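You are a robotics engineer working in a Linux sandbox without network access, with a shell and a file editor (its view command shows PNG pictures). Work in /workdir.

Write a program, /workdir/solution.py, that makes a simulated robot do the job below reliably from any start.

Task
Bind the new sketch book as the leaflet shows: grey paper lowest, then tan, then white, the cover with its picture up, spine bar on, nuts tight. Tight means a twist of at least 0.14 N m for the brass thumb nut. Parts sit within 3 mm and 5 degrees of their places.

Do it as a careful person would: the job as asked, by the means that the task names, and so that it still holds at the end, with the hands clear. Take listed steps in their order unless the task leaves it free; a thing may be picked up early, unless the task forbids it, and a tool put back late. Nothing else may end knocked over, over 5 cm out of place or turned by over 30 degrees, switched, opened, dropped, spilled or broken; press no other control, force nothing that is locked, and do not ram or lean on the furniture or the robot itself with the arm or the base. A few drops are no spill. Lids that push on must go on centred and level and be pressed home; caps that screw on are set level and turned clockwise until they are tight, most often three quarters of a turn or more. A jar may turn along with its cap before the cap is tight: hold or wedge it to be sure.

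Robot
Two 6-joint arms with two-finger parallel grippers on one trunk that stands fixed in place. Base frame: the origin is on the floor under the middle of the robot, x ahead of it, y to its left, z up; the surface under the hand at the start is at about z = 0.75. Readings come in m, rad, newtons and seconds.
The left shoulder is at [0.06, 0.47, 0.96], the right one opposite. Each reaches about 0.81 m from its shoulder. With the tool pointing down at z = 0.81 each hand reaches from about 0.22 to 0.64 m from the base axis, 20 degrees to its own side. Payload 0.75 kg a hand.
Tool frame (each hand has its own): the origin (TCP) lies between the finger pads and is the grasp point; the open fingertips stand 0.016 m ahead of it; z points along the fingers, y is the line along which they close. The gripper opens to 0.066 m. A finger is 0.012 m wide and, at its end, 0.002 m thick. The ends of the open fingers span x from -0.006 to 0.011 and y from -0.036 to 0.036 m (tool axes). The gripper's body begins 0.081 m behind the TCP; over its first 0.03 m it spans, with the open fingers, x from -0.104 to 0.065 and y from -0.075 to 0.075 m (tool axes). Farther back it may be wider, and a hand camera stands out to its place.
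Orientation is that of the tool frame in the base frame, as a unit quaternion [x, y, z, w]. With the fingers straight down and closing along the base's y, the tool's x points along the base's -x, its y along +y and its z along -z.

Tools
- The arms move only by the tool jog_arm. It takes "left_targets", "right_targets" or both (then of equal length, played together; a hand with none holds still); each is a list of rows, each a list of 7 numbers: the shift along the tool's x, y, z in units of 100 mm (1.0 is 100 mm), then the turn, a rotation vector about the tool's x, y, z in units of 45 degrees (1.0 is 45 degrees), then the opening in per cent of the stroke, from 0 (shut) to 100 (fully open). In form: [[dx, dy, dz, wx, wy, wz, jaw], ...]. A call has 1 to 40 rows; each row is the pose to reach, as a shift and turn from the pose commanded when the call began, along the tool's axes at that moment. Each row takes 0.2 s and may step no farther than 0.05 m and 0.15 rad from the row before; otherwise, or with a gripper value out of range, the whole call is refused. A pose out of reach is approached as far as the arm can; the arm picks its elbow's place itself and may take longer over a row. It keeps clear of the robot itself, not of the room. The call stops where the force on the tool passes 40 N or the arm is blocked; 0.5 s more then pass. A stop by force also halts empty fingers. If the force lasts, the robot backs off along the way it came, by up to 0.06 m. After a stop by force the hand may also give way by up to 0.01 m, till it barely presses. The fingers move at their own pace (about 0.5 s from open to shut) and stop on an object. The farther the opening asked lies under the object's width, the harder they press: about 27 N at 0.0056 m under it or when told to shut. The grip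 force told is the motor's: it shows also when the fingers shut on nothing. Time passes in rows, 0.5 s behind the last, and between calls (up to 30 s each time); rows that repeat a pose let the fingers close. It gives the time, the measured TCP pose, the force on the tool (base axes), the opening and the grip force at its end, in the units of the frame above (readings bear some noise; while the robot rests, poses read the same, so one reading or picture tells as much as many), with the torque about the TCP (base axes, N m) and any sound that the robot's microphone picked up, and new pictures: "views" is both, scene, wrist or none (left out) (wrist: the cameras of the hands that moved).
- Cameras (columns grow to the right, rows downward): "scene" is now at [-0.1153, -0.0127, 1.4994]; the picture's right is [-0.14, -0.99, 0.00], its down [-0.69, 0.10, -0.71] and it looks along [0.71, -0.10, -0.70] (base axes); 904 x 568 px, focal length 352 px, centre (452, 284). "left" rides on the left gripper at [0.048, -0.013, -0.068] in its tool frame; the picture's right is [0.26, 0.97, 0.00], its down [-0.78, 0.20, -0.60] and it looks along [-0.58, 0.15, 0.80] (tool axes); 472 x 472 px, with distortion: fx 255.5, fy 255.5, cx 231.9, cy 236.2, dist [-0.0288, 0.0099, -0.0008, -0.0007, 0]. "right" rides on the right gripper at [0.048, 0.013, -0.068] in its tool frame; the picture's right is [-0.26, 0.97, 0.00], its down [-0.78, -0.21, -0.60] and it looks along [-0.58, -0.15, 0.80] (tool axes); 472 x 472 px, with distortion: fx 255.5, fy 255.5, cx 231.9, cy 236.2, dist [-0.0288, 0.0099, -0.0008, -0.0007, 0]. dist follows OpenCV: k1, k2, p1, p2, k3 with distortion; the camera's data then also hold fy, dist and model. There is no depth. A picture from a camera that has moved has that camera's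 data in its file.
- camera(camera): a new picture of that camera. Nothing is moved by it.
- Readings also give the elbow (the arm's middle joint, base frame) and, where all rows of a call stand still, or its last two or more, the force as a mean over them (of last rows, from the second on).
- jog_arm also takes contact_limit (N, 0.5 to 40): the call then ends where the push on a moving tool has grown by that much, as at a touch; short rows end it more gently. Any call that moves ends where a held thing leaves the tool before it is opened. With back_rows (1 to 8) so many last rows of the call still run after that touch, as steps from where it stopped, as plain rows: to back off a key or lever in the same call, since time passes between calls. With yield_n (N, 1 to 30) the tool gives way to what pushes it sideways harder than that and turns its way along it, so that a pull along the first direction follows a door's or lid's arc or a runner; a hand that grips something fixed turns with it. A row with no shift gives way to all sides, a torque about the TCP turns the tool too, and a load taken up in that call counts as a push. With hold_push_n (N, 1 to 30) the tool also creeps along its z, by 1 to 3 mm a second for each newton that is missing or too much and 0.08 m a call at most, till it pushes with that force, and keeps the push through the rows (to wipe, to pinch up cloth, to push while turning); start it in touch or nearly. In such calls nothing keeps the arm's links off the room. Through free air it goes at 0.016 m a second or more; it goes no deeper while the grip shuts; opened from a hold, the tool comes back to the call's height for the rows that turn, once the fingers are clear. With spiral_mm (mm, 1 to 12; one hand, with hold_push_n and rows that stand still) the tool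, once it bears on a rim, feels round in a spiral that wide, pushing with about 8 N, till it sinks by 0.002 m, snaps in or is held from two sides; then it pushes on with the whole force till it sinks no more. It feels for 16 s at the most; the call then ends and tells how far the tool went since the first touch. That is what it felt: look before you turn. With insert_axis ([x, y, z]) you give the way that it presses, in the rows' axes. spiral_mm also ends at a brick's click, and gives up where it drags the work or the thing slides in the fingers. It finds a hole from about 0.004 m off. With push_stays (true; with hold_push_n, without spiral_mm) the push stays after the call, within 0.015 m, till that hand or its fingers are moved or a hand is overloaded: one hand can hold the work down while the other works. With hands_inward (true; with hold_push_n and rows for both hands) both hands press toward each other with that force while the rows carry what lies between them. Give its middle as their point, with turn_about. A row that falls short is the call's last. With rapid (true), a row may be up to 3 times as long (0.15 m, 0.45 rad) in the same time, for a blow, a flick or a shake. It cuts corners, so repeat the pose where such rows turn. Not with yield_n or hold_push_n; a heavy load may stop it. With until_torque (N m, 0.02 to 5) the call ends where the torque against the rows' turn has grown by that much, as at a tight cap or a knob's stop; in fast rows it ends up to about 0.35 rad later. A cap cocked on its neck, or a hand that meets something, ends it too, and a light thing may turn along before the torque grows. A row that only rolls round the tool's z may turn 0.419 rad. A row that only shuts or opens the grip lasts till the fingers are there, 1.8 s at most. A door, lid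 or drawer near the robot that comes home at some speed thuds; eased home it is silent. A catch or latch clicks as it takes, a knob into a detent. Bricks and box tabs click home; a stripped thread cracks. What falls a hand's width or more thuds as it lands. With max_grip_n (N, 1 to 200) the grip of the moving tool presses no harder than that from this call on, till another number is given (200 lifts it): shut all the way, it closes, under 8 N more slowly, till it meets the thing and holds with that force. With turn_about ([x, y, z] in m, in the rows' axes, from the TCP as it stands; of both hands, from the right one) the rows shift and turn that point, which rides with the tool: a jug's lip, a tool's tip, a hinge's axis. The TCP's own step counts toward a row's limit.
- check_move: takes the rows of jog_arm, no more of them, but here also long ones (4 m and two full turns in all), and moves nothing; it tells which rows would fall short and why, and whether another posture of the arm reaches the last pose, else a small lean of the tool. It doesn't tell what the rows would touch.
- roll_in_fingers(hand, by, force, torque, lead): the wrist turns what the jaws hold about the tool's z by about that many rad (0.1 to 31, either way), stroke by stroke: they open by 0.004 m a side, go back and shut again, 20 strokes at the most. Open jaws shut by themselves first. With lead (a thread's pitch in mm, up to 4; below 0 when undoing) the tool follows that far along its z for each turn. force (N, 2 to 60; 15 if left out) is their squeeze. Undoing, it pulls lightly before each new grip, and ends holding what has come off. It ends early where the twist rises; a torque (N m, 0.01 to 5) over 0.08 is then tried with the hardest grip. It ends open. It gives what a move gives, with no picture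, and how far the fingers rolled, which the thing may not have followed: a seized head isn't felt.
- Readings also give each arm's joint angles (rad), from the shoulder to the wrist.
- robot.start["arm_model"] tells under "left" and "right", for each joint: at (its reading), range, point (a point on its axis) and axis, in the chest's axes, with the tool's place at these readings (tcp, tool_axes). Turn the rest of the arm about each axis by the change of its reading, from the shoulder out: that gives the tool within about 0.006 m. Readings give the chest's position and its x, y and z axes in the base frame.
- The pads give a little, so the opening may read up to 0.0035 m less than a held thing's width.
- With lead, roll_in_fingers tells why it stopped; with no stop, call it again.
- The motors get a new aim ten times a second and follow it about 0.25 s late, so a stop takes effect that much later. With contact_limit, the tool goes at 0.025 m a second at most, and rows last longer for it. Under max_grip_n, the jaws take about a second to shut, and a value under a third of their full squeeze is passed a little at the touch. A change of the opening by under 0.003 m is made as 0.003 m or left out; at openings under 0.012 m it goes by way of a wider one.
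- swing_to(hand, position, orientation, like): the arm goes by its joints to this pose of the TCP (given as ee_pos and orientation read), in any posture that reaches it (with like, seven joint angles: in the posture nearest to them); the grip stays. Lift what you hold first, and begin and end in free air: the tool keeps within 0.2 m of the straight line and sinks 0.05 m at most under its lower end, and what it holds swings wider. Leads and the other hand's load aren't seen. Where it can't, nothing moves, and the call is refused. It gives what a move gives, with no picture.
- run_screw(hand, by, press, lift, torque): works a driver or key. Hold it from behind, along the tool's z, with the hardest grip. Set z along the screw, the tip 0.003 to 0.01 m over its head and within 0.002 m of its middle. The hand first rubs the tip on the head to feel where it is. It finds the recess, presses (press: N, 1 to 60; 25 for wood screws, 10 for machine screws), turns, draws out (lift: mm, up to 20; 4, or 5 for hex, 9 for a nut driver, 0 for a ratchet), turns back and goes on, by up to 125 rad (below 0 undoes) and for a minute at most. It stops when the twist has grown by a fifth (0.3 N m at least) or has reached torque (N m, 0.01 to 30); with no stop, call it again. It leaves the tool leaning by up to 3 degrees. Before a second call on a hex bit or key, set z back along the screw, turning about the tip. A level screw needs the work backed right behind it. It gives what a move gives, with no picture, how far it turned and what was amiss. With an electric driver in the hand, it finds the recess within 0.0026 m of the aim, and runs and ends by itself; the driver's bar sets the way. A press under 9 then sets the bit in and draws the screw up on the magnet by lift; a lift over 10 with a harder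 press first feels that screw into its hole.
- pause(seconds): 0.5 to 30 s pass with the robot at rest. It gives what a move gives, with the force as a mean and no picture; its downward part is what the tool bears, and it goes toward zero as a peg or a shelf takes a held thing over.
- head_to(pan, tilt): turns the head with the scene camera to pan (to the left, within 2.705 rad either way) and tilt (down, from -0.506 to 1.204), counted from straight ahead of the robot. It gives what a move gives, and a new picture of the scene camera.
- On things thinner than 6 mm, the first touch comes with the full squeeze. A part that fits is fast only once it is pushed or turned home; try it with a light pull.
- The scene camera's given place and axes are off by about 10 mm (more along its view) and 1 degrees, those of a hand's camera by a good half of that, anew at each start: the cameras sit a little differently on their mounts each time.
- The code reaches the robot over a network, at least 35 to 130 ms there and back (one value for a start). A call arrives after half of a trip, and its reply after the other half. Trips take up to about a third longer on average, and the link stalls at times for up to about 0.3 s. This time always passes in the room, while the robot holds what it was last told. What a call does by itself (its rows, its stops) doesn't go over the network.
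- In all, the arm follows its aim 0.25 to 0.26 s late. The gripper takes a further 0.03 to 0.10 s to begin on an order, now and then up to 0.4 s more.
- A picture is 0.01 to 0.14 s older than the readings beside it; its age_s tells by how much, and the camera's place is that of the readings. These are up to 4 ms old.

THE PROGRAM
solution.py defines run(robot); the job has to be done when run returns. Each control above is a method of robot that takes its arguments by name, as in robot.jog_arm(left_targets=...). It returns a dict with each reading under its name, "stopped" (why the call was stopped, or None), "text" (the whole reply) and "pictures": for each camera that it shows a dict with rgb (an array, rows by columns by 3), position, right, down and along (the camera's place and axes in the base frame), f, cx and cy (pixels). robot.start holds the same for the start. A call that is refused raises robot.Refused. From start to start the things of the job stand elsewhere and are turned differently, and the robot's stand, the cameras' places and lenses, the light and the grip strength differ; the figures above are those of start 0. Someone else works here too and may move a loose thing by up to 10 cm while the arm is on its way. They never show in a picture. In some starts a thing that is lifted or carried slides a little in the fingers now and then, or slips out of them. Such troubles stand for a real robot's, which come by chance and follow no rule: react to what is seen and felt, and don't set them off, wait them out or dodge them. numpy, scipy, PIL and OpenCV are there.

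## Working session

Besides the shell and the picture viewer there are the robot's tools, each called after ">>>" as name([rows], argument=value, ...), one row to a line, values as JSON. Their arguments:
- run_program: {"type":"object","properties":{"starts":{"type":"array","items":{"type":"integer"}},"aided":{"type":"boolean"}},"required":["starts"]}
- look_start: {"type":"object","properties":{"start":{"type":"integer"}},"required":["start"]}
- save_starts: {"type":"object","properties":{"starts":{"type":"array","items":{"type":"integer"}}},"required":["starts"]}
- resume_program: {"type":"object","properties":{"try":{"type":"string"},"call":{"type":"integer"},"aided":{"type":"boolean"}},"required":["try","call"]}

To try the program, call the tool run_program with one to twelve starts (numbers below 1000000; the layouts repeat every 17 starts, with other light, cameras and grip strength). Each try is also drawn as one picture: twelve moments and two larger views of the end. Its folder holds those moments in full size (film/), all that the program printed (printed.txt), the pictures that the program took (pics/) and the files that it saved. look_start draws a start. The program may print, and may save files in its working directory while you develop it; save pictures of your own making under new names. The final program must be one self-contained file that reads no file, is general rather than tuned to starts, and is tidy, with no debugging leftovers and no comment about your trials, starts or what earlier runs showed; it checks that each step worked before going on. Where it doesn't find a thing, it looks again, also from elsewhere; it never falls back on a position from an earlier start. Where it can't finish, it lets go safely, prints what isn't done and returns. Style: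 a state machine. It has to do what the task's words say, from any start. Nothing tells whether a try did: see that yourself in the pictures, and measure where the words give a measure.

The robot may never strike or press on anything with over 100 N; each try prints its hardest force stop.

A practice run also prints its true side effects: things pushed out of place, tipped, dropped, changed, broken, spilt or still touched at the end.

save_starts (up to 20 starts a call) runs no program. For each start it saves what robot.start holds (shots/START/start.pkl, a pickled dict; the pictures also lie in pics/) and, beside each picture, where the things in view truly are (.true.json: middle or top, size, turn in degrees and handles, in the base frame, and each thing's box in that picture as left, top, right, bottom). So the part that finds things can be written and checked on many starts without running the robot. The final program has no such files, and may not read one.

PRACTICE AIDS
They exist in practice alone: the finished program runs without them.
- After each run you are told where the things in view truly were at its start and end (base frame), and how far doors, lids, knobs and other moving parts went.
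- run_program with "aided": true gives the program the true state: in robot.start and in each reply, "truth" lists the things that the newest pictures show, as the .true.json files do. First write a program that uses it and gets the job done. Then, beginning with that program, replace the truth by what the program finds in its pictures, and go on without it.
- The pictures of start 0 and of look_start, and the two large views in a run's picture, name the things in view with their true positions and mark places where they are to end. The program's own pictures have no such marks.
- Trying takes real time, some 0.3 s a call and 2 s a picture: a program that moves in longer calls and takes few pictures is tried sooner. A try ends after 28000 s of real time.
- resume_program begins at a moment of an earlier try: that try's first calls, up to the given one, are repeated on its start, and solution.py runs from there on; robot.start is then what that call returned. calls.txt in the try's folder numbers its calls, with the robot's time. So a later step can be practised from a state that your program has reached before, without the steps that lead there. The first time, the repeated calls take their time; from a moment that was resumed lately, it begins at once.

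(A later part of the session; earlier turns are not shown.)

>>> run_program(starts=[141,142,143,144,145,146,147,148,149,150,151,152])

```text
start 141: the program ran to its end; ended at 821 s after 630 calls; force stops 0; side effects: none; picture: runs/111_start141/film.png
truly, at the start (base frame, m): back cover with posts middle [0.475, 0.055, 0.804], turned -90.0 degrees; grey paper block middle [0.465, -0.195, 0.86], turned 166.0 degrees; tan paper block middle [0.465, -0.285, 0.86], turned 138.0 degrees; white paper block middle [0.465, -0.15, 0.86], turned 147.0 degrees; front cover with daisies middle [0.465, -0.238, 0.863], turned 90.0 degrees; spine bar middle [0.465, 0.23, 0.776], turned -90.0 degrees; brass thumb nut middle [0.463, 0.436, 0.756], turned -9.0 degrees; brass thumb nut middle [0.321, 0.406, 0.756], turned -98.0 degrees; brass thumb nut middle [0.635, 0.312, 0.769], turned 170.0 degrees; binding drawing board middle [0.565, 0.02, 0.773], turned -90.0 degrees; leaflet middle [0.722, 0.02, 0.895], turned -90.0 degrees
truly, at the end (base frame, m): back cover with posts middle [0.474, 0.057, 0.804], turned -91.0 degrees; grey paper block middle [0.474, 0.059, 0.792], turned -91.0 degrees; tan paper block middle [0.473, 0.059, 0.797], turned -91.0 degrees; white paper block middle [0.474, 0.059, 0.802], turned -91.0 degrees; front cover with daisies middle [0.473, 0.058, 0.806], turned -91.0 degrees; spine bar middle [0.475, 0.138, 0.811], turned -91.0 degrees; brass thumb nut middle [0.475, 0.138, 0.821], turned -35.0 degrees; brass thumb nut middle [0.522, 0.138, 0.821], turned -114.0 degrees; brass thumb nut middle [0.428, 0.139, 0.821], turned 180.0 degrees; daisy card set middle [0.59, -0.657, 0.759], turned -93.0 degrees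; red paint tin middle [0.69, -0.657, 0.76], turned -87.0 degrees
The sketch book is bound.

start 142: the program ran to its end; ended at 1667 s after 1119 calls; force stops 0; side effects: none; picture: runs/111_start142/film.png
truly, at the start (base frame, m): back cover with posts middle [0.425, -0.095, 0.804], turned -90.0 degrees; grey paper block middle [0.415, -0.345, 0.86], turned 167.0 degrees; tan paper block middle [0.415, -0.435, 0.86], turned 143.0 degrees; white paper block middle [0.415, -0.3, 0.86], turned 152.0 degrees; front cover with daisies middle [0.415, -0.388, 0.863], turned 90.0 degrees; spine bar middle [0.415, 0.08, 0.776], turned -90.0 degrees; brass thumb nut middle [0.299, 0.025, 0.769], turned -146.0 degrees; brass thumb nut middle [0.373, 0.123, 0.769], turned 121.0 degrees; brass thumb nut middle [0.422, 0.293, 0.756], turned 125.0 degrees; binding drawing board middle [0.515, -0.13, 0.773], turned -90.0 degrees; leaflet middle [0.672, -0.13, 0.895], turned -90.0 degrees
truly, at the end (base frame, m): back cover with posts middle [0.403, -0.081, 0.799], turned -97.0 degrees; grey paper block middle [0.403, -0.076, 0.787], turned -97.0 degrees; tan paper block middle [0.402, -0.077, 0.792], turned -97.0 degrees; white paper block middle [0.402, -0.078, 0.797], turned -97.0 degrees; front cover with daisies middle [0.402, -0.08, 0.8], turned -98.0 degrees; spine bar middle [0.412, -0.003, 0.821], turned -97.0 degrees; brass thumb nut middle [0.412, -0.005, 0.831], turned 151.0 degrees; brass thumb nut middle [0.37, 0.026, 0.793], turned -69.0 degrees; brass thumb nut middle [0.459, -0.011, 0.831], turned 107.0 degrees; leaflet middle [0.654, -0.055, 0.895], turned -94.0 degrees; binding drawing board middle [0.498, -0.043, 0.773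], turned -94.0 degrees
tighten_nut: the nut on the post isn't between the fingers
turn_nut: the nut isn't seen on its post
seat_nut: the nut doesn't go onto its post
study_nut: it isn't plain how a nut lies
study_nut: a nut isn't where it was seen
turn_nut: the nut isn't seen on its post
study_nut: a nut isn't where it was seen
study_nut: it isn't plain how a nut lies
study_nut: a nut isn't where it was seen
study_nut: a nut isn't where it was seen
study_nut: it isn't plain how a nut lies
study_nut: a nut isn't where it was seen
study_nut: a nut isn't where it was seen
study_nut: it isn't plain how a nut lies
study_nut: a nut isn't where it was seen
study_nut: a nut isn't where it was seen
study_nut: a nut isn't where it was seen
study_nut: a nut isn't where it was seen
study_nut: a nut isn't where it was seen
study_nut: a nut isn't where it was seen
study_nut: a nut isn't where it was seen
study_nut: a nut isn't where it was seen
study_nut: a nut isn't where it was seen
study_nut: a nut isn't where it was seen
study_nut: a nut isn't where it was seen
study_nut: a nut isn't where it was seen
Not done: 1 of the nuts aren't tight.

start 143: the program ran to its end; ended at 824 s after 571 calls; force stops 0; side effects: none; picture: runs/111_start143/film.png
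truly, at the start (base frame, m): back cover with posts middle [0.475, 0.055, 0.804], turned -90.0 degrees; grey paper block middle [0.465, -0.195, 0.86], turned 164.0 degrees; tan paper block middle [0.465, -0.285, 0.86], turned 144.0 degrees; white paper block middle [0.465, -0.15, 0.86], turned 151.0 degrees; front cover with daisies middle [0.465, -0.238, 0.863], turned 90.0 degrees; spine bar middle [0.465, 0.23, 0.776], turned -90.0 degrees; brass thumb nut middle [0.334, 0.353, 0.769], turned -82.0 degrees; brass thumb nut middle [0.355, 0.175, 0.769], turned -92.0 degrees; brass thumb nut middle [0.34, 0.287, 0.769], turned 83.0 degrees; daisy card set middle [0.59, -0.657, 0.759], turned -93.0 degrees; red paint tin middle [0.69, -0.657, 0.76], turned -87.0 degrees; binding drawing board middle [0.565, 0.02, 0.773], turned -90.0 degrees
truly, at the end (base frame, m): back cover with posts middle [0.476, 0.055, 0.804], turned -90.0 degrees; grey paper block middle [0.476, 0.057, 0.792], turned -91.0 degrees; tan paper block middle [0.476, 0.058, 0.797], turned -91.0 degrees; white paper block middle [0.476, 0.058, 0.802], turned -90.0 degrees; front cover with daisies middle [0.476, 0.056, 0.806], turned -90.0 degrees; spine bar middle [0.476, 0.136, 0.811], turned -90.0 degrees; brass thumb nut middle [0.523, 0.136, 0.821], turned -151.0 degrees; brass thumb nut middle [0.476, 0.136, 0.821], turned -158.0 degrees; brass thumb nut middle [0.429, 0.137, 0.821], turned 28.0 degrees; daisy card set middle [0.59, -0.657, 0.759], turned -93.0 degrees; red paint tin middle [0.69, -0.657, 0.76], turned -87.0 degrees
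study_nut: a nut isn't where it was seen
The sketch book is bound.

start 144: the program ran to its end; ended at 815 s after 583 calls; force stops 0; side effects: none; picture: runs/111_start144/film.png
truly, at the start (base frame, m): back cover with posts middle [0.475, 0.005, 0.804], turned -90.0 degrees; grey paper block middle [0.465, -0.245, 0.86], turned 162.0 degrees; tan paper block middle [0.465, -0.335, 0.86], turned 140.0 degrees; white paper block middle [0.465, -0.2, 0.86], turned 148.0 degrees; front cover with daisies middle [0.465, -0.288, 0.863], turned 90.0 degrees; spine bar middle [0.465, 0.18, 0.776], turned -90.0 degrees; brass thumb nut middle [0.416, 0.314, 0.769], turned 146.0 degrees; brass thumb nut middle [0.334, 0.082, 0.769], turned 30.0 degrees; brass thumb nut middle [0.581, 0.276, 0.769], turned 149.0 degrees; binding drawing board middle [0.565, -0.03, 0.773], turned -90.0 degrees; leaflet middle [0.722, -0.03, 0.895], turned -90.0 degrees
truly, at the end (base frame, m): grey paper block middle [0.473, 0.009, 0.792], turned -91.0 degrees; tan paper block middle [0.473, 0.01, 0.797], turned -91.0 degrees; white paper block middle [0.473, 0.009, 0.802], turned -91.0 degrees; front cover with daisies middle [0.473, 0.007, 0.806], turned -91.0 degrees; spine bar middle [0.476, 0.089, 0.811], turned -90.0 degrees; brass thumb nut middle [0.522, 0.088, 0.821], turned 111.0 degrees; brass thumb nut middle [0.475, 0.088, 0.821], turned 30.0 degrees; brass thumb nut middle [0.428, 0.089, 0.821], turned 106.0 degrees; daisy card set middle [0.59, -0.707, 0.759], turned -93.0 degrees; red paint tin middle [0.69, -0.707, 0.76], turned -87.0 degrees
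The sketch book is bound.

start 145: the program ran to its end; ended at 872 s after 609 calls; force stops 0; side effects: none; picture: runs/111_start145/film.png
truly, at the start (base frame, m): back cover with posts middle [0.425, -0.045, 0.804], turned -90.0 degrees; grey paper block middle [0.415, -0.295, 0.86], turned 163.0 degrees; tan paper block middle [0.415, -0.385, 0.86], turned 139.0 degrees; white paper block middle [0.415, -0.25, 0.86], turned 147.0 degrees; front cover with daisies middle [0.415, -0.338, 0.863], turned 90.0 degrees; spine bar middle [0.415, 0.13, 0.776], turned -90.0 degrees; brass thumb nut middle [0.519, 0.258, 0.769], turned 148.0 degrees; brass thumb nut middle [0.529, 0.031, 0.769], turned -48.0 degrees; brass thumb nut middle [0.335, 0.058, 0.769], turned 4.0 degrees; binding drawing board middle [0.515, -0.08, 0.773], turned -90.0 degrees; leaflet middle [0.672, -0.08, 0.895], turned -90.0 degrees
truly, at the end (base frame, m): grey paper block middle [0.422, -0.041, 0.792], turned -90.0 degrees; tan paper block middle [0.422, -0.04, 0.797], turned -91.0 degrees; white paper block middle [0.421, -0.04, 0.802], turned -91.0 degrees; front cover with daisies middle [0.422, -0.042, 0.806], turned -90.0 degrees; spine bar middle [0.423, 0.04, 0.811], turned -90.0 degrees; brass thumb nut middle [0.423, 0.039, 0.821], turned 101.0 degrees; brass thumb nut middle [0.376, 0.039, 0.821], turned 78.0 degrees; brass thumb nut middle [0.47, 0.039, 0.821], turned 8.0 degrees; daisy card set middle [0.54, -0.757, 0.759], turned -93.0 degrees; red paint tin middle [0.64, -0.757, 0.76], turned -87.0 degrees
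The sketch book is bound.

start 146: the program ran to its end; ended at 828 s after 591 calls; force stops 0; side effects: none; picture: runs/111_start146/film.png
truly, at the start (base frame, m): back cover with posts middle [0.425, 0.005, 0.804], turned -90.0 degrees; grey paper block middle [0.415, -0.245, 0.86], turned 161.0 degrees; tan paper block middle [0.415, -0.335, 0.86], turned 138.0 degrees; white paper block middle [0.415, -0.2, 0.86], turned 146.0 degrees; front cover with daisies middle [0.415, -0.288, 0.863], turned 90.0 degrees; spine bar middle [0.415, 0.18, 0.776], turned -90.0 degrees; brass thumb nut middle [0.331, 0.315, 0.769], turned -77.0 degrees; brass thumb nut middle [0.49, 0.364, 0.756], turned -13.0 degrees; brass thumb nut middle [0.557, 0.277, 0.769], turned 32.0 degrees; binding drawing board middle [0.515, -0.03, 0.773], turned -90.0 degrees; leaflet middle [0.672, -0.03, 0.895], turned -90.0 degrees
truly, at the end (base frame, m): back cover with posts middle [0.423, 0.007, 0.804], turned -90.0 degrees; grey paper block middle [0.424, 0.009, 0.792], turned -90.0 degrees; tan paper block middle [0.424, 0.009, 0.797], turned -89.0 degrees; white paper block middle [0.423, 0.01, 0.802], turned -89.0 degrees; front cover with daisies middle [0.424, 0.007, 0.806], turned -89.0 degrees; spine bar middle [0.423, 0.088, 0.811], turned -90.0 degrees; brass thumb nut middle [0.47, 0.088, 0.821], turned -153.0 degrees; brass thumb nut middle [0.423, 0.088, 0.821], turned -65.0 degrees; brass thumb nut middle [0.376, 0.088, 0.821], turned 3.0 degrees; daisy card set middle [0.54, -0.707, 0.759], turned -93.0 degrees; red paint tin middle [0.64, -0.707, 0.76], turned -87.0 degrees
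The sketch book is bound.

start 147: the program ran to its end; ended at 990 s after 702 calls; force stops 0; side effects: none; picture: runs/111_start147/film.png
truly, at the start (base frame, m): back cover with posts middle [0.425, 0.055, 0.804], turned -90.0 degrees; grey paper block middle [0.415, -0.195, 0.86], turned 159.0 degrees; tan paper block middle [0.415, -0.285, 0.86], turned 137.0 degrees; white paper block middle [0.415, -0.15, 0.86], turned 145.0 degrees; front cover with daisies middle [0.415, -0.238, 0.863], turned 90.0 degrees; spine bar middle [0.415, 0.23, 0.776], turned -90.0 degrees; brass thumb nut middle [0.353, 0.359, 0.769], turned 59.0 degrees; brass thumb nut middle [0.497, 0.192, 0.769], turned -27.0 degrees; brass thumb nut middle [0.456, 0.358, 0.769], turned -6.0 degrees; binding drawing board middle [0.515, 0.02, 0.773], turned -90.0 degrees; leaflet middle [0.672, 0.02, 0.895], turned -90.0 degrees
truly, at the end (base frame, m): back cover with posts middle [0.424, 0.056, 0.804], turned -90.0 degrees; grey paper block middle [0.423, 0.058, 0.792], turned -90.0 degrees; tan paper block middle [0.423, 0.058, 0.797], turned -90.0 degrees; white paper block middle [0.422, 0.059, 0.802], turned -91.0 degrees; front cover with daisies middle [0.423, 0.056, 0.806], turned -90.0 degrees; spine bar middle [0.423, 0.138, 0.811], turned -90.0 degrees; brass thumb nut middle [0.424, 0.137, 0.821], turned 81.0 degrees; brass thumb nut middle [0.471, 0.137, 0.821], turned 12.0 degrees; brass thumb nut middle [0.377, 0.137, 0.821], turned 9.0 degrees; daisy card set middle [0.54, -0.657, 0.759], turned -93.0 degrees; red paint tin middle [0.64, -0.657, 0.76], turned -87.0 degrees
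lift_plate: the right arm was stopped: stopped in row 5 (right hand): the held thing left the tool; the commanded pose is now the measured one
wipe_plate: the grey paper had to be wiped into its place
The sketch book is bound.

start 148: the program ran to its end; ended at 780 s after 548 calls; force stops 0; side effects: none; picture: runs/111_start148/film.png
truly, at the start (base frame, m): back cover with posts middle [0.475, 0.055, 0.804], turned -90.0 degrees; grey paper block middle [0.465, -0.195, 0.86], turned 162.0 degrees; tan paper block middle [0.465, -0.285, 0.86], turned 140.0 degrees; white paper block middle [0.465, -0.15, 0.86], turned 148.0 degrees; front cover with daisies middle [0.465, -0.238, 0.863], turned 90.0 degrees; spine bar middle [0.465, 0.23, 0.776], turned -90.0 degrees; brass thumb nut middle [0.528, 0.352, 0.769], turned -152.0 degrees; brass thumb nut middle [0.308, 0.177, 0.769], turned -160.0 degrees; brass thumb nut middle [0.512, 0.278, 0.769], turned 89.0 degrees; daisy card set middle [0.59, -0.657, 0.759], turned -93.0 degrees; red paint tin middle [0.69, -0.657, 0.76], turned -87.0 degrees; binding drawing board middle [0.565, 0.02, 0.773], turned -90.0 degrees
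truly, at the end (base frame, m): grey paper block middle [0.474, 0.059, 0.792], turned -91.0 degrees; tan paper block middle [0.474, 0.059, 0.797], turned -91.0 degrees; white paper block middle [0.474, 0.059, 0.802], turned -91.0 degrees; front cover with daisies middle [0.474, 0.058, 0.806], turned -91.0 degrees; spine bar middle [0.475, 0.139, 0.811], turned -90.0 degrees; brass thumb nut middle [0.428, 0.139, 0.821], turned 122.0 degrees; brass thumb nut middle [0.522, 0.138, 0.821], turned -156.0 degrees; brass thumb nut middle [0.475, 0.139, 0.821], turned 4.0 degrees; daisy card set middle [0.59, -0.657, 0.759], turned -93.0 degrees; red paint tin middle [0.69, -0.657, 0.76], turned -87.0 degrees
study_nut: a nut isn't where it was seen
The sketch book is bound.

start 149: the program ran to its end; ended at 819 s after 572 calls; force stops 0; side effects: none; picture: runs/111_start149/film.png
truly, at the start (base frame, m): back cover with posts middle [0.475, 0.055, 0.804], turned -90.0 degrees; grey paper block middle [0.465, -0.195, 0.86], turned 163.0 degrees; tan paper block middle [0.465, -0.285, 0.86], turned 138.0 degrees; white paper block middle [0.465, -0.15, 0.86], turned 146.0 degrees; front cover with daisies middle [0.465, -0.238, 0.863], turned 90.0 degrees; spine bar middle [0.465, 0.23, 0.776], turned -90.0 degrees; brass thumb nut middle [0.496, 0.275, 0.769], turned 105.0 degrees; brass thumb nut middle [0.591, 0.108, 0.769], turned -78.0 degrees; brass thumb nut middle [0.555, 0.19, 0.769], turned 120.0 degrees; binding drawing board middle [0.565, 0.02, 0.773], turned -90.0 degrees; daisy card set middle [0.59, -0.657, 0.759], turned -93.0 degrees; leaflet middle [0.722, 0.02, 0.895], turned -90.0 degrees
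truly, at the end (base frame, m): grey paper block middle [0.474, 0.059, 0.792], turned -90.0 degrees; tan paper block middle [0.475, 0.06, 0.797], turned -89.0 degrees; white paper block middle [0.476, 0.06, 0.802], turned -89.0 degrees; front cover with daisies middle [0.475, 0.058, 0.806], turned -89.0 degrees; spine bar middle [0.475, 0.139, 0.811], turned -90.0 degrees; brass thumb nut middle [0.521, 0.139, 0.821], turned 108.0 degrees; brass thumb nut middle [0.427, 0.139, 0.821], turned -68.0 degrees; brass thumb nut middle [0.474, 0.139, 0.821], turned 119.0 degrees; daisy card set middle [0.59, -0.657, 0.759], turned -93.0 degrees; red paint tin middle [0.69, -0.657, 0.76], turned -87.0 degrees
The sketch book is bound.

start 150: the program ran to its end; ended at 911 s after 654 calls; force stops 0; side effects: none; picture: runs/111_start150/film.png
truly, at the start (base frame, m): back cover with posts middle [0.475, 0.055, 0.804], turned -90.0 degrees; grey paper block middle [0.465, -0.195, 0.86], turned 163.0 degrees; tan paper block middle [0.465, -0.285, 0.86], turned 136.0 degrees; white paper block middle [0.465, -0.15, 0.86], turned 146.0 degrees; front cover with daisies middle [0.465, -0.238, 0.863], turned 90.0 degrees; spine bar middle [0.465, 0.23, 0.776], turned -90.0 degrees; brass thumb nut middle [0.291, 0.304, 0.76], turned 79.0 degrees; brass thumb nut middle [0.576, 0.158, 0.769], turned 20.0 degrees; brass thumb nut middle [0.632, 0.303, 0.769], turned -171.0 degrees; binding drawing board middle [0.565, 0.02, 0.773], turned -90.0 degrees; daisy card set middle [0.59, -0.657, 0.759], turned -93.0 degrees; leaflet middle [0.722, 0.02, 0.895], turned -90.0 degrees
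truly, at the end (base frame, m): back cover with posts middle [0.475, 0.057, 0.804], turned -90.0 degrees; grey paper block middle [0.475, 0.059, 0.792], turned -90.0 degrees; tan paper block middle [0.473, 0.059, 0.797], turned -91.0 degrees; white paper block middle [0.475, 0.059, 0.802], turned -91.0 degrees; front cover with daisies middle [0.475, 0.057, 0.806], turned -90.0 degrees; spine bar middle [0.475, 0.139, 0.811], turned -90.0 degrees; brass thumb nut middle [0.522, 0.138, 0.821], turned 30.0 degrees; brass thumb nut middle [0.428, 0.138, 0.821], turned -75.0 degrees; brass thumb nut middle [0.475, 0.138, 0.821], turned 153.0 degrees; daisy card set middle [0.59, -0.657, 0.759], turned -93.0 degrees; red paint tin middle [0.69, -0.657, 0.76], turned -87.0 degrees
study_nut: a nut isn't where it was seen
The sketch book is bound.

start 151: the program ran to its end; ended at 877 s after 583 calls; force stops 0; side effects: none; picture: runs/111_start151/film.png
truly, at the start (base frame, m): back cover with posts middle [0.425, -0.095, 0.804], turned -90.0 degrees; grey paper block middle [0.415, -0.345, 0.86], turned 161.0 degrees; tan paper block middle [0.415, -0.435, 0.86], turned 139.0 degrees; white paper block middle [0.415, -0.3, 0.86], turned 147.0 degrees; front cover with daisies middle [0.415, -0.388, 0.863], turned 90.0 degrees; spine bar middle [0.415, 0.08, 0.776], turned -90.0 degrees; brass thumb nut middle [0.399, 0.193, 0.769], turned -132.0 degrees; brass thumb nut middle [0.548, 0.192, 0.769], turned -8.0 degrees; brass thumb nut middle [0.271, 0.026, 0.769], turned 164.0 degrees; binding drawing board middle [0.515, -0.13, 0.773], turned -90.0 degrees; leaflet middle [0.672, -0.13, 0.895], turned -90.0 degrees
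truly, at the end (base frame, m): back cover with posts middle [0.425, -0.093, 0.804], turned -91.0 degrees; grey paper block middle [0.424, -0.092, 0.792], turned -91.0 degrees; tan paper block middle [0.424, -0.091, 0.797], turned -91.0 degrees; white paper block middle [0.424, -0.091, 0.802], turned -91.0 degrees; front cover with daisies middle [0.425, -0.094, 0.806], turned -91.0 degrees; spine bar middle [0.425, -0.011, 0.811], turned -91.0 degrees; brass thumb nut middle [0.472, -0.013, 0.821], turned -175.0 degrees; brass thumb nut middle [0.378, -0.012, 0.821], turned -91.0 degrees; brass thumb nut middle [0.425, -0.012, 0.821], turned 143.0 degrees
study_nut: a nut isn't where it was seen
The sketch book is bound.

start 152: the program ran to its end; ended at 836 s after 576 calls; force stops 0; side effects: none; picture: runs/111_start152/film.png
truly, at the start (base frame, m): back cover with posts middle [0.425, 0.005, 0.804], turned -90.0 degrees; grey paper block middle [0.415, -0.245, 0.86], turned 162.0 degrees; tan paper block middle [0.415, -0.335, 0.86], turned 139.0 degrees; white paper block middle [0.415, -0.2, 0.86], turned 147.0 degrees; front cover with daisies middle [0.415, -0.288, 0.863], turned 90.0 degrees; spine bar middle [0.415, 0.18, 0.776], turned -90.0 degrees; brass thumb nut middle [0.386, 0.263, 0.769], turned 30.0 degrees; brass thumb nut middle [0.544, 0.106, 0.769], turned 160.0 degrees; brass thumb nut middle [0.322, 0.269, 0.769], turned 11.0 degrees; binding drawing board middle [0.515, -0.03, 0.773], turned -90.0 degrees; leaflet middle [0.672, -0.03, 0.895], turned -90.0 degrees
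truly, at the end (base frame, m): grey paper block middle [0.423, 0.009, 0.792], turned -91.0 degrees; tan paper block middle [0.422, 0.009, 0.797], turned -91.0 degrees; white paper block middle [0.422, 0.009, 0.802], turned -91.0 degrees; front cover with daisies middle [0.423, 0.008, 0.806], turned -91.0 degrees; spine bar middle [0.425, 0.088, 0.811], turned -90.0 degrees; brass thumb nut middle [0.424, 0.088, 0.821], turned 24.0 degrees; brass thumb nut middle [0.377, 0.088, 0.821], turned -160.0 degrees; brass thumb nut middle [0.471, 0.088, 0.821], turned 0.0 degrees; daisy card set middle [0.54, -0.707, 0.759], turned -93.0 degrees; red paint tin middle [0.64, -0.707, 0.76], turned -87.0 degrees
The sketch book is bound.
```

View /workdir/runs/111_start142/film.png

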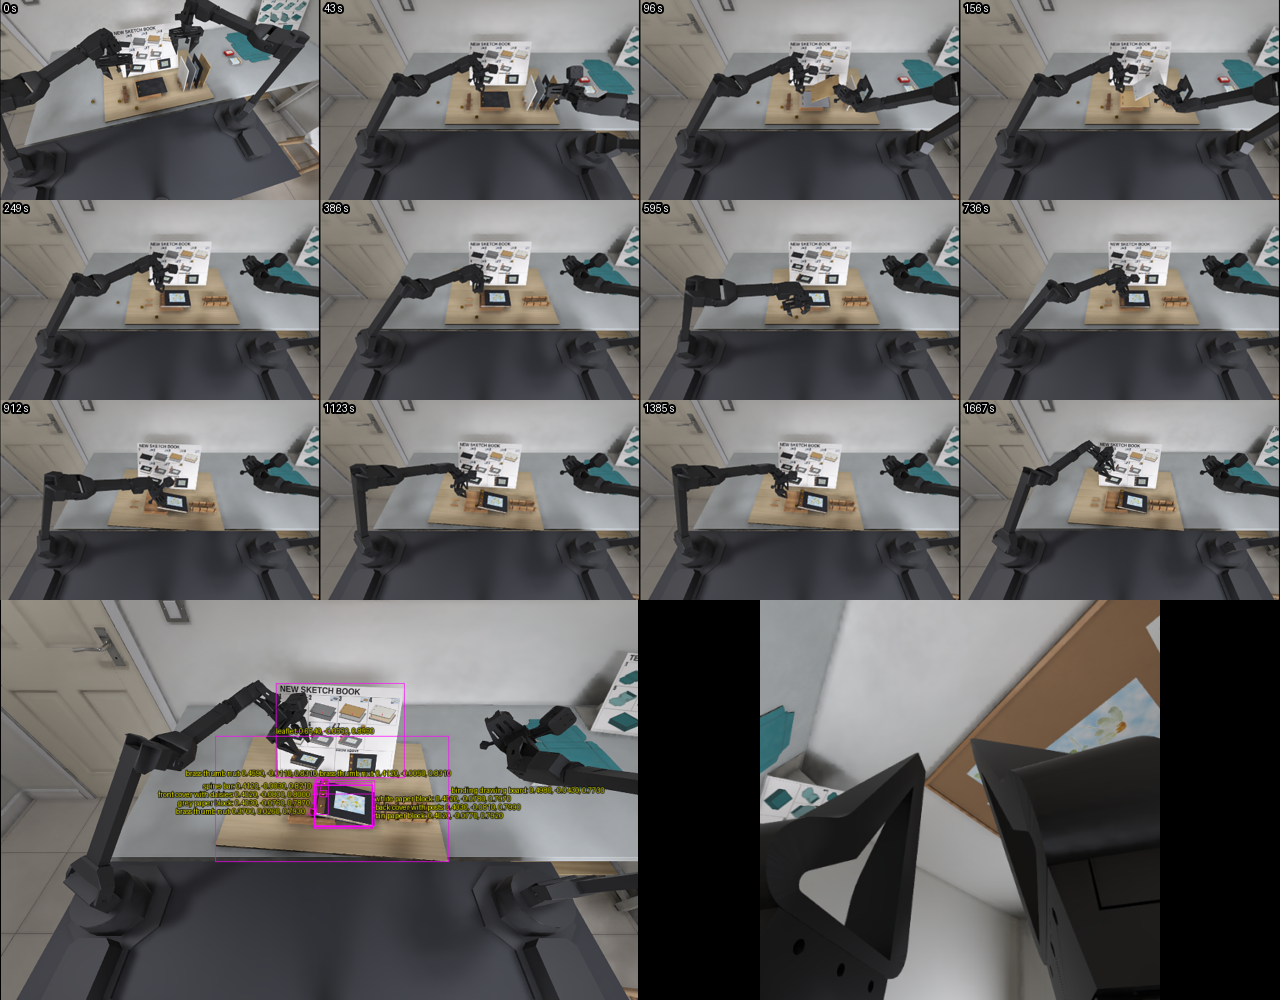

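View /workdir/runs/111_start152/film.png

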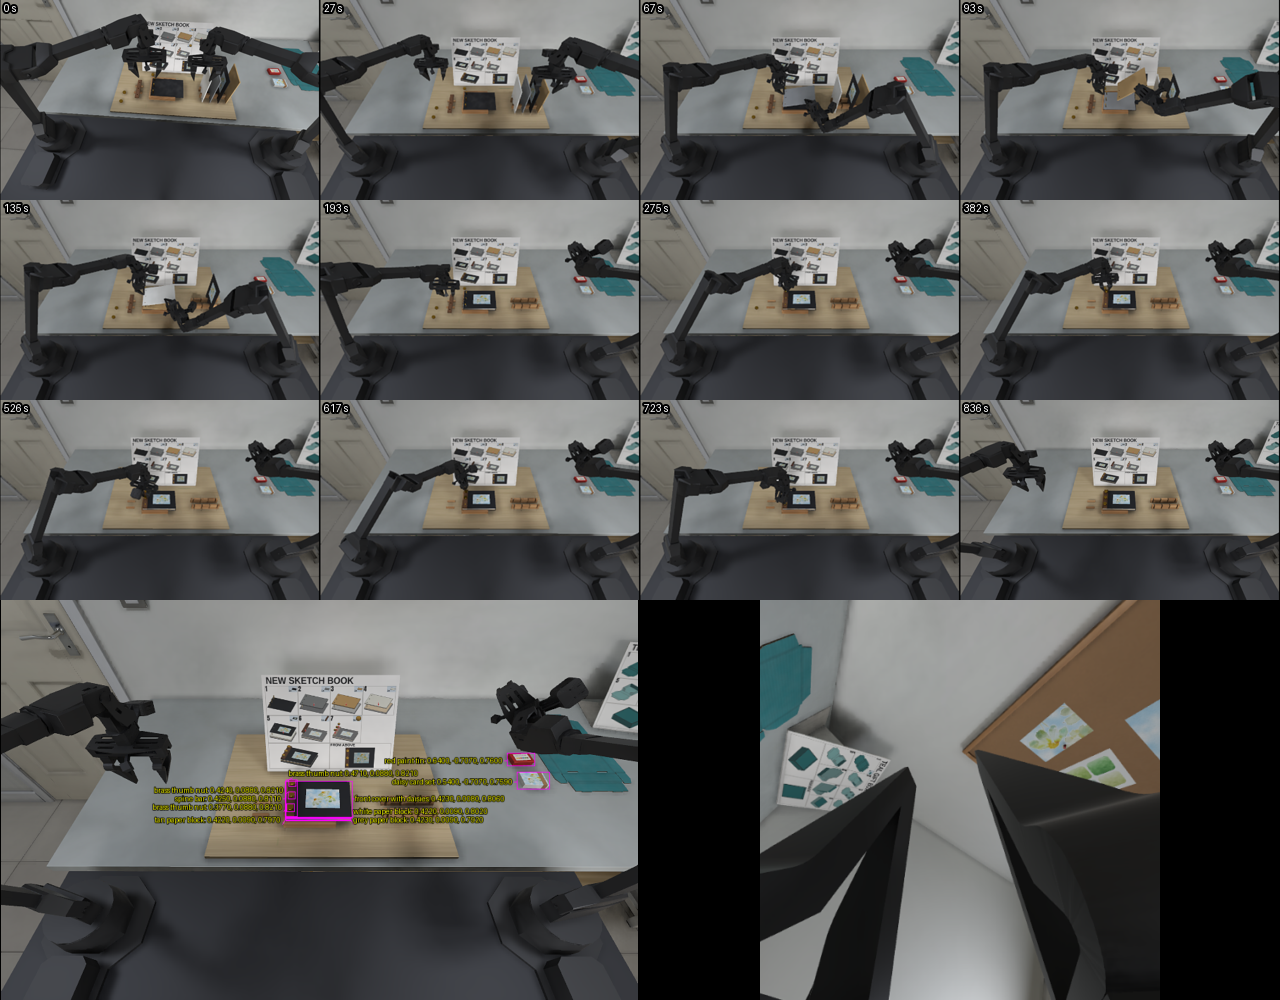

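```bash
cd /workdir && ls runs/111_start142 && ls runs/111_start142/film && wc -l runs/111_start142/calls.txt && head -5 runs/111_start142/calls.txt && cat dev/pics.py && grep -n "roll_in" runs/111_start142/calls.txt | cut -c1-200
```

```text
calls.txt
film
film.png
pics
printed.txt
solution.py
00_0s.png
01_43s.png
02_96s.png
03_156s.png
04_249s.png
05_386s.png
06_595s.png
07_736s.png
08_912s.png
09_1123s.png
10_1385s.png
11_1667s.png
1119 runs/111_start142/calls.txt
1 1.0 s jog_arm
2 4.8 s jog_arm
3 5.6 s jog_arm
4 8.0 s jog_arm
5 9.2 s head_to
import sys,glob,cv2,numpy as np
run,cols,scale=sys.argv[1],int(sys.argv[2]),float(sys.argv[3])
F=[f for f in sorted(glob.glob(f'runs/{run}/pics/*.png'),key=lambda f:int(f.split('/')[-1].split('_')[0])) if '/000_' not in f][1:]
C=[l.split()[0] for l in open(f'runs/{run}/calls.txt') if l.split()[3]=='camera' or l.split()[3]=='head_to'][1:]
print(len(F),len(C))
ims=[]
for n in sys.argv[4:]:
    lo,hi=(n.split('-')*2)[:2]
    for f,c in zip(F,C):
        if int(lo)<=int(c)<=int(hi):
            im=cv2.resize(cv2.imread(f),(int(472*scale),int(472*scale)),interpolation=cv2.INTER_AREA)
            cv2.putText(im,c,(3,14),0,0.5,(0,255,255),1); ims.append(im)
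while len(ims)%cols: ims.append(0*ims[0])
cv2.imwrite('v/a.png',np.vstack([np.hstack(ims[i:i+cols]) for i in range(0,len(ims),cols)]))
```

```bash
cd /workdir && awk '$2>590 && $2<800' runs/111_start142/calls.txt | awk '{printf "%s:%s:%s ", $1,$2,substr($4,1,3)}'; echo; cat src/h_job.py | sed -n '/def carry_nut/,$p'
```

```text
456:590.7:jog 457:590.8:cam 458:595.2:jog 459:596.8:jog 460:598.1:jog 461:598.2:cam 462:599.7:jog 463:599.7:cam 464:601.1:jog 465:602.4:jog 466:602.5:cam 467:605.3:jog 468:606.7:jog 469:608.8:jog 470:608.8:cam 471:610.6:jog 472:611.6:jog 473:611.7:cam 474:613.0:jog 475:613.0:cam 476:614.4:jog 477:614.4:cam 478:618.9:jog 479:619.7:jog 480:621.7:jog 481:621.7:cam 482:623.5:jog 483:624.3:jog 484:625.3:jog 485:626.1:jog 486:630.4:jog 487:632.0:jog 488:633.0:jog 489:636.4:jog 490:636.4:cam 491:638.3:jog 492:639.0:jog 493:639.8:jog 494:640.8:jog 495:641.6:jog 496:646.0:jog 497:648.0:jog 498:649.1:jog 499:652.5:jog 500:652.6:cam 501:654.6:jog 502:655.5:jog 503:656.2:jog 504:657.2:jog 505:661.6:jog 506:662.8:jog 507:663.8:jog 508:667.2:jog 509:667.3:cam 510:669.3:jog 511:670.1:jog 512:671.1:jog 513:672.1:jog 514:676.4:jog 515:677.4:jog 516:678.2:jog 517:681.5:jog 518:681.6:cam 519:683.6:jog 520:684.4:jog 521:685.3:jog 522:689.7:jog 523:691.7:jog 524:692.7:jog 525:696.1:jog 526:696.1:cam 527:698.1:jog 528:699.1:jog 529:703.4:jog 530:704.6:jog 531:705.8:jog 532:709.0:jog 533:709.0:cam 534:710.9:jog 535:711.9:jog 536:712.6:jog 537:713.6:jog 538:717.4:jog 539:718.5:jog 540:719.6:jog 541:722.0:jog 542:722.0:cam 543:724.0:jog 544:725.0:jog 545:725.9:jog 546:726.7:jog 547:727.4:jog 548:728.2:jog 549:729.0:jog 550:729.7:jog 551:730.5:jog 552:731.4:jog 553:732.3:jog 554:733.1:jog 555:733.9:jog 556:734.7:jog 557:735.5:jog 558:736.3:jog 559:737.1:jog 560:737.9:jog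 561:738.6:jog 562:739.4:jog 563:740.4:jog 564:741.5:jog 565:742.5:jog 566:743.5:jog 567:745.3:jog 568:746.2:jog 569:746.3:cam 570:748.4:jog 571:751.4:jog 572:752.3:jog 573:753.5:jog 574:753.7:cam 575:755.6:jog 576:756.6:jog 577:758.1:jog 578:758.9:jog 579:759.8:jog 580:760.6:jog 581:761.4:jog 582:762.2:jog 583:762.9:jog 584:763.7:jog 585:764.5:jog 586:765.2:jog 587:766.0:jog 588:766.8:jog 589:767.6:jog 590:768.3:jog 591:769.1:jog 592:769.9:jog 593:770.8:jog 594:771.6:jog 595:772.4:jog 596:773.1:jog 597:774.0:jog 598:774.8:jog 599:775.6:jog 600:776.3:jog 601:777.1:jog 602:779.1:jog 603:779.9:jog 604:780.9:jog 605:782.6:jog 606:783.8:jog 607:783.9:cam 608:786.0:jog 609:790.6:jog 610:790.6:cam 611:792.6:jog 612:792.6:cam 613:796.7:jog 614:798.1:jog 615:798.1:cam 
    def carry_nut(self):
        """Brings the nut near the farthest free post that it can reach, to where the camera sees all the posts."""
        hand = self.left
        hold = turned(Z, -heading(self.held @ DOWN)) @ self.held
        for x, turn in itertools.product(sorted(self.free_posts, reverse=True), (0, 150)):
            above = self.on_post(x, ON_TIP_Z + HOVER)
            outwards = hand.outwards(above[:3, 3])
            way = turned(Z, outwards + turn - heading(self.book))
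            T = above @ way @ hold
            if hand.stretch(T) < REACH + 0.004 and hand.solve(T) is not None:
                self.post, self.held = x, way @ hold
                self.travel(pose(rot(Z * outwards * DEG) @ [-0.025, 0, 0.025]) @ T)
                return self.seat_nut
        return self.right_nut

    def watch_held_nut(self, touched=False):
        """A picture and the held nut's pose in it. It may have slid in the fingers."""
        hand = self.left
        if not hand.holds(NUT_WIDTH):
            raise Trouble("the nut has left the fingers")
        view = self.bearings(hand, 400, placed(hand.tool @ inv(self.held), NUT), touched=touched)
        guess = hand.tool @ inv(self.held)
        fit = find(view, NUT, self.scenery(), guess, spread([0.0015, 0.0015, 0.001], 0), 300, 3)
        say('   slid', tw(inv(guess) @ fit.place), round(fit.share, 2))
        if fit.share < 0.55:
            sigma = adjoint(self.held) @ spread([0.003, 0.0005, 0.003], [2, 12, 0])
            wide = find(view, NUT, self.scenery(), guess, sigma, 3000, 3)
            say('   slid wide', tw(inv(guess) @ wide.place), round(wide.share, 2))
            fit = wide if wide.share > fit.share + 0.15 else fit
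        if fit.share < 0.3:
            raise Trouble("the nut isn't seen in the fingers")
        self.held = inv(fit.place) @ hand.tool
        return view, fit.place

    def steer_nut(self, height, touched):
        """Moves the held nut to a height over its seat on the post's tip. Returns a picture, its pose and its miss."""
        self.left.move(self.on_post(self.post, ON_TIP_Z + height) @ self.held, step=0.008)
        view, nut = self.watch_held_nut(touched)
        miss = (nut - self.on_post(self.post, ON_TIP_Z))[:3, 3]
        sight = unit((nut - view.pose)[:3, 3])  # dev
        say('nut-post', (miss * 1000).round(1), 'aim', height * 1000, self.link.now['left_wrist_force'], 'across %.1f along %.1f' % (norm(np.cross(miss, sight)) * 1000, miss @ sight * 1000))
        return view, nut, miss

    def press_nut(self, within):
        """Presses the nut onto its post. A picture tells its miss best across the line of sight."""
        for press in range(3):
            view, nut, miss = self.steer_nut(-0.002, True)
            sight = unit((nut - view.pose)[:3, 3])
            if (math.hypot(norm(np.cross(miss, sight)), miss @ sight / 2) < within + 0.0001 * press
                    and not shows_post(view, nut)):
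                return True
            if norm(miss[:2]) > (0.004 if miss[2] < 0.003 else 0.0015):
                break
        return False

    def nut_has_caught(self):
        """Lifts the nut a little. If the book comes along, the nut is on its thread, and both are set down again."""
        hand, pressed, tip = self.left, self.left.tool, shifted(self.post, POST_Y, ON_TIP_Z)
        hand.settle(shifted(z=0.008) @ pressed, 0.002)
        nut = hand.tool @ inv(self.held)
        fit = find(hand.look(), self.surface(), BOARD + SURROUNDINGS + placed(nut, NUT),
                   shifted(z=0.004) @ self.book, adjoint(tip) @ spread([0.0015, 0.0015, 0.004], 1.5), 3000)
        rise, gap = (fit.place @ tip)[2, 3] - ON_TIP_Z, norm((nut - fit.place @ tip)[:3, 3])
        say('pull', tw(inv(self.book @ tip) @ fit.place @ tip), round(fit.share, 2), 'rise %.1f gap %.1f hand %.1f' % (rise * 1000, gap * 1000, (hand.tool - pressed)[2, 3] * 1000))
        caught = fit.share > 0.4 and rise > 0.003 and gap < 0.004
        if caught:
            hand.lower(pressed, 0.001)
        return caught

    def seat_nut(self):
        """Steers the nut over the tip of its post and presses it on."""
        view, nut = self.watch_held_nut()
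        self.find_posts(view, placed(nut, NUT))
        self.left.move(self.on_post(self.post, ON_TIP_Z + HOVER) @ self.held, step=0.015)
        leeways = [0.0016, 0.0018, 0.002, 0.002]
        for _ in range(12):
            miss = self.steer_nut(0.008, touched=len(leeways) < 4)[2]
            if norm(miss[:2]) > (0.004 if miss[2] < 0.003 else 0.0015):
                continue
            if self.press_nut(leeways.pop(0)) or self.nut_has_caught():
                self.heights[self.post], self.held = ON_TIP_Z, None
                self.leave_nut()
                return self.turn_nut
            if not leeways:
                break
        raise Trouble("the nut doesn't go onto its post")

    # ---- states: screwing a nut down

    def leave_nut(self):
        self.left.grip(STROKE_OPENING, 2)
        self.left.withdraw(self.left.tool @ shifted(z=self.left.tool[2, 3] - 0.086), step=0.012)

    def watch_screwed_nut(self):
        """Measures where the book lies. Returns the pose of the nut on its post."""
        height = self.heights[self.post]
        nut = placed(self.on_post(self.post, height), NUT)
        view = self.bearings(self.left, 400, nut, trust_book=False)
        self.find_book(view, nut, play=0)
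        seen = nut_on_post(view, self.scenery(), self.on_post(self.post, height), 0.0015, 0.3)
        if seen is None:
            raise Trouble("the nut isn't seen on its post")
        sight = seen[:3, 3] - view.pose[:3, 3]
        say('nut on post', ((seen[:3, 3] + sight * (height - seen[2, 3]) / sight[2]) * 1000).round(1), 0)
        return pose(sight * (height - seen[2, 3]) / sight[2]) @ seen

    def grip_nut(self, roll, squeeze, inside):
        """Turns the open hand back to a roll and takes the nut again, so far inside the pads.

        Until it is surely on the thread, the nut is pressed onto its post.
        """
        hand, height = self.left, self.heights[self.post]
        fresh = height > ON_TIP_Z - THREAD_PITCH
        T = self.over_nut(self.on_post(self.post, height), 0.070)
        if lean(inv(T) @ hand.tool) > 2 or norm((T - hand.tool)[:3, 3]) > 0.01:
            hand.swing(T)
        hand.roll(roll - hand.angles[5])
        T = self.over_nut(self.watch_screwed_nut(), max(GRIP_Z, height - 0.003))
        hand.lower(shifted(y=0.0007) @ T @ turned(Z, heading(inv(T) @ hand.tool)) @ shifted(-inside),
                   0.0011 if fresh else 0.0015)
        report(self, 'low')
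        hand.opening = NUT_WIDTH - squeeze
        hand.lean_down(*STAY, rows=2)
        if not hand.holds(NUT_WIDTH, 0.002):
            raise Trouble("the nut on the post isn't between the fingers")
        if fresh:
            hand.lean_down(*PRESS)
        elif self.book[1, 3] < -BOOK_PLAY:
            hand.move(shifted(y=-self.book[1, 3]) @ hand.tool, step=0.005)
            hand.lean_down(*STAY)
            self.book[1, 3] = 0
        report(self, 'shut')

    def turn_nut(self):
        """One long stroke with a light grip. The last one ends short of where the nut bears on the bar."""
        hand = self.left
        left_over = (self.heights[self.post] - SEATED_Z) / THREAD_PITCH * 2 * math.pi
        if left_over < HARD_STROKE / 3:
            return self.tighten_nut
        stroke = min(LONG_STROKE, left_over)
        self.grip_nut(-stroke / 2, 0.003, 0.001)
        start = hand.angles[5]  # dev
        hand.roll(stroke, 0.3)
        self.heights[self.post] -= stroke / (2 * math.pi) * THREAD_PITCH
        report(self, 'turned %.2f firm 0 height %.1f' % (hand.angles[5] - start, self.heights[self.post] * 1000))
        self.leave_nut()
        return self.turn_nut

    def tighten_nut(self):
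        """Turns the nut on in small steps with the hardest grip, until the twist is full or the stroke is over.

        A hand that leans also works against the post, which adds to the reading.
        """
        hand, twists = self.left, [0]
        self.grip_nut(-HARD_STROKE / 2, 0.0073, 0.003)
        self.strokes[self.post] += 1
        excess = 0.002 * lean(hand.tool @ DOWN)
        full, tight = FULL_TWIST + 2 * excess, max(TIGHT_TWIST, 0.22 - 0.01 * self.strokes[self.post]) + excess
        while (hand.holds(NUT_WIDTH, 0.002) and twists[-1] < full and hand.angles[5] < HARD_STROKE / 2
               and len(twists) < 30):
            hand.roll(np.clip((full + 0.03 - twists[-1]) / 2, 0.04, 0.1))
            twists.append(hand.twist)
        report(self, 'turned %.2f firm %d height %.1f' % (hand.angles[5] + 0.9, max(twists) > tight, self.heights[self.post] * 1000))
        say('   twists', np.round(twists, 2).tolist())
        self.leave_nut()
        self.firm[self.post] += int(max(twists) > tight)
        return self.check_posts

    def check_posts(self):
        """Looks from the side which posts bear a nut and how far down it is, and picks what to do next.

        Once all nuts are on, each is tightened again, since its neighbours may have relieved it.
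        """
        hand, self.post = self.left, None
        self.travel(self.book @ shifted(y=0.008 * self.change) @ SIDE_VIEW, STROKE)
        view = self.bearings(hand, 1500)
        self.find_book(view)
        reckoned, self.heights = self.heights, {}
        for x in POST_X:
            nut = nut_on_post(view, self.scenery(), self.on_post(x, (SEATED_Z + ON_TIP_Z) / 2), 0.0007, 0.45)
            if nut is not None and nut[2, 3] > reckoned.get(x, 0) + 0.0009 + 0.0001 * self.strokes[x]:
                self.heights[x], self.firm[x] = nut[2, 3], 0
            elif nut is not None or self.firm[x]:
                self.heights[x] = reckoned[x]
        say('on posts', self.heights, dict(self.firm), dict(self.strokes))
        due = [x for x in self.heights if self.firm[x] < (1 if self.free_posts else 2)]
        if not due and not self.free_posts and self.book[1, 3] < -BOOK_PLAY and self.firm[0] < 4:
            due = [0]
        if not due:
            return self.find_nuts if self.free_posts else self.finish
        self.post = min(due, key=lambda x: (self.firm[x], -x))
        if self.strokes[self.post] >= MOST_STROKES:
            return self.give_up
        self.travel(self.over_nut(self.on_post(self.post, self.heights[self.post]), 0.070), STROKE_OPENING)
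        return self.turn_nut

    # ---- states: the end, and mishaps

    def finish(self):
        self.travel(ASIDE, STROKE)
        print("The sketch book is bound.")

    def recover(self):
        """Goes on after a trouble, by what the hand holds and whether the hands still know where the board is."""
        if not self.surveyed:
            return self.find_board
        hand, part = self.carrier, self.part
        hand.doubt_board(0.002)
        if self.held is not None and hand.holds(part.size[1 if part is BAR else 2] if part else NUT_WIDTH):
            if part is None and norm((hand.tool @ inv(self.held)
                                      - self.on_post(self.post or 0, ON_TIP_Z))[:3, 3]) > 0.004:
                return self.right_nut
            if part and part.name in self.rack:
                return self.lift_plate
            if part:
                hand.withdraw(shifted(z=0.05) @ hand.tool, step=0.01)
                return self.carry_bar if part is BAR else self.raise_plate
        if self.held is not None or (hand.opening < STROKE and hand.tool[2, 3] < 0.2):
            self.let_go(hand)
        return self.find_board if max(self.left.lost, self.right.lost) > 2 else self.take_up

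    def let_go(self, hand):
        """Opens the hand where it is and draws it back."""
        self.held = None
        hand.grip(max(hand.opening, min(STROKE, hand.width + 0.012)))
        hand.withdraw(hand.tool @ shifted(z=-0.05), step=0.015)

    def give_up(self):
        """Lowers what is held onto what lies under it, lets go and tells what isn't done."""
        hand = self.carrier
        try:
            if self.held is not None:
                solids = placed(hand.tool @ inv(self.held), [self.part.solid] if self.part else NUT)
                points = np.vstack([solid.outline(-Z)[0] for solid in solids]
                                   + [apply(hand.tool, hand_skin(hand.width))])
                gap = (points[:, 2] - np.maximum(ground(self.scenery(), points[:, :2]), TABLE_Z)).min()
                hand.move(shifted(z=min(0, 0.001 - gap)) @ hand.tool, step=0.01)
            if self.surveyed:
                self.let_go(hand)
                hand.withdraw(shifted(z=0.08) @ hand.tool)
        except Trouble as trouble:
            print(f"give_up: {trouble}")
        missing = [f"the {part.name} isn't on" for part in PARTS[len(self.stack) - 1:]]
        print("Not done: "
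              + ", ".join(missing + [f"{sum(not self.firm[x] for x in POST_X)} of the nuts aren't tight."]))


def run(robot):
    Job(robot).run()
```

```bash
cd /workdir && python dev/pics.py 111_start142 4 0.75 500-615 && cp v/a.png v/a142.png
```

```text
288 288
```

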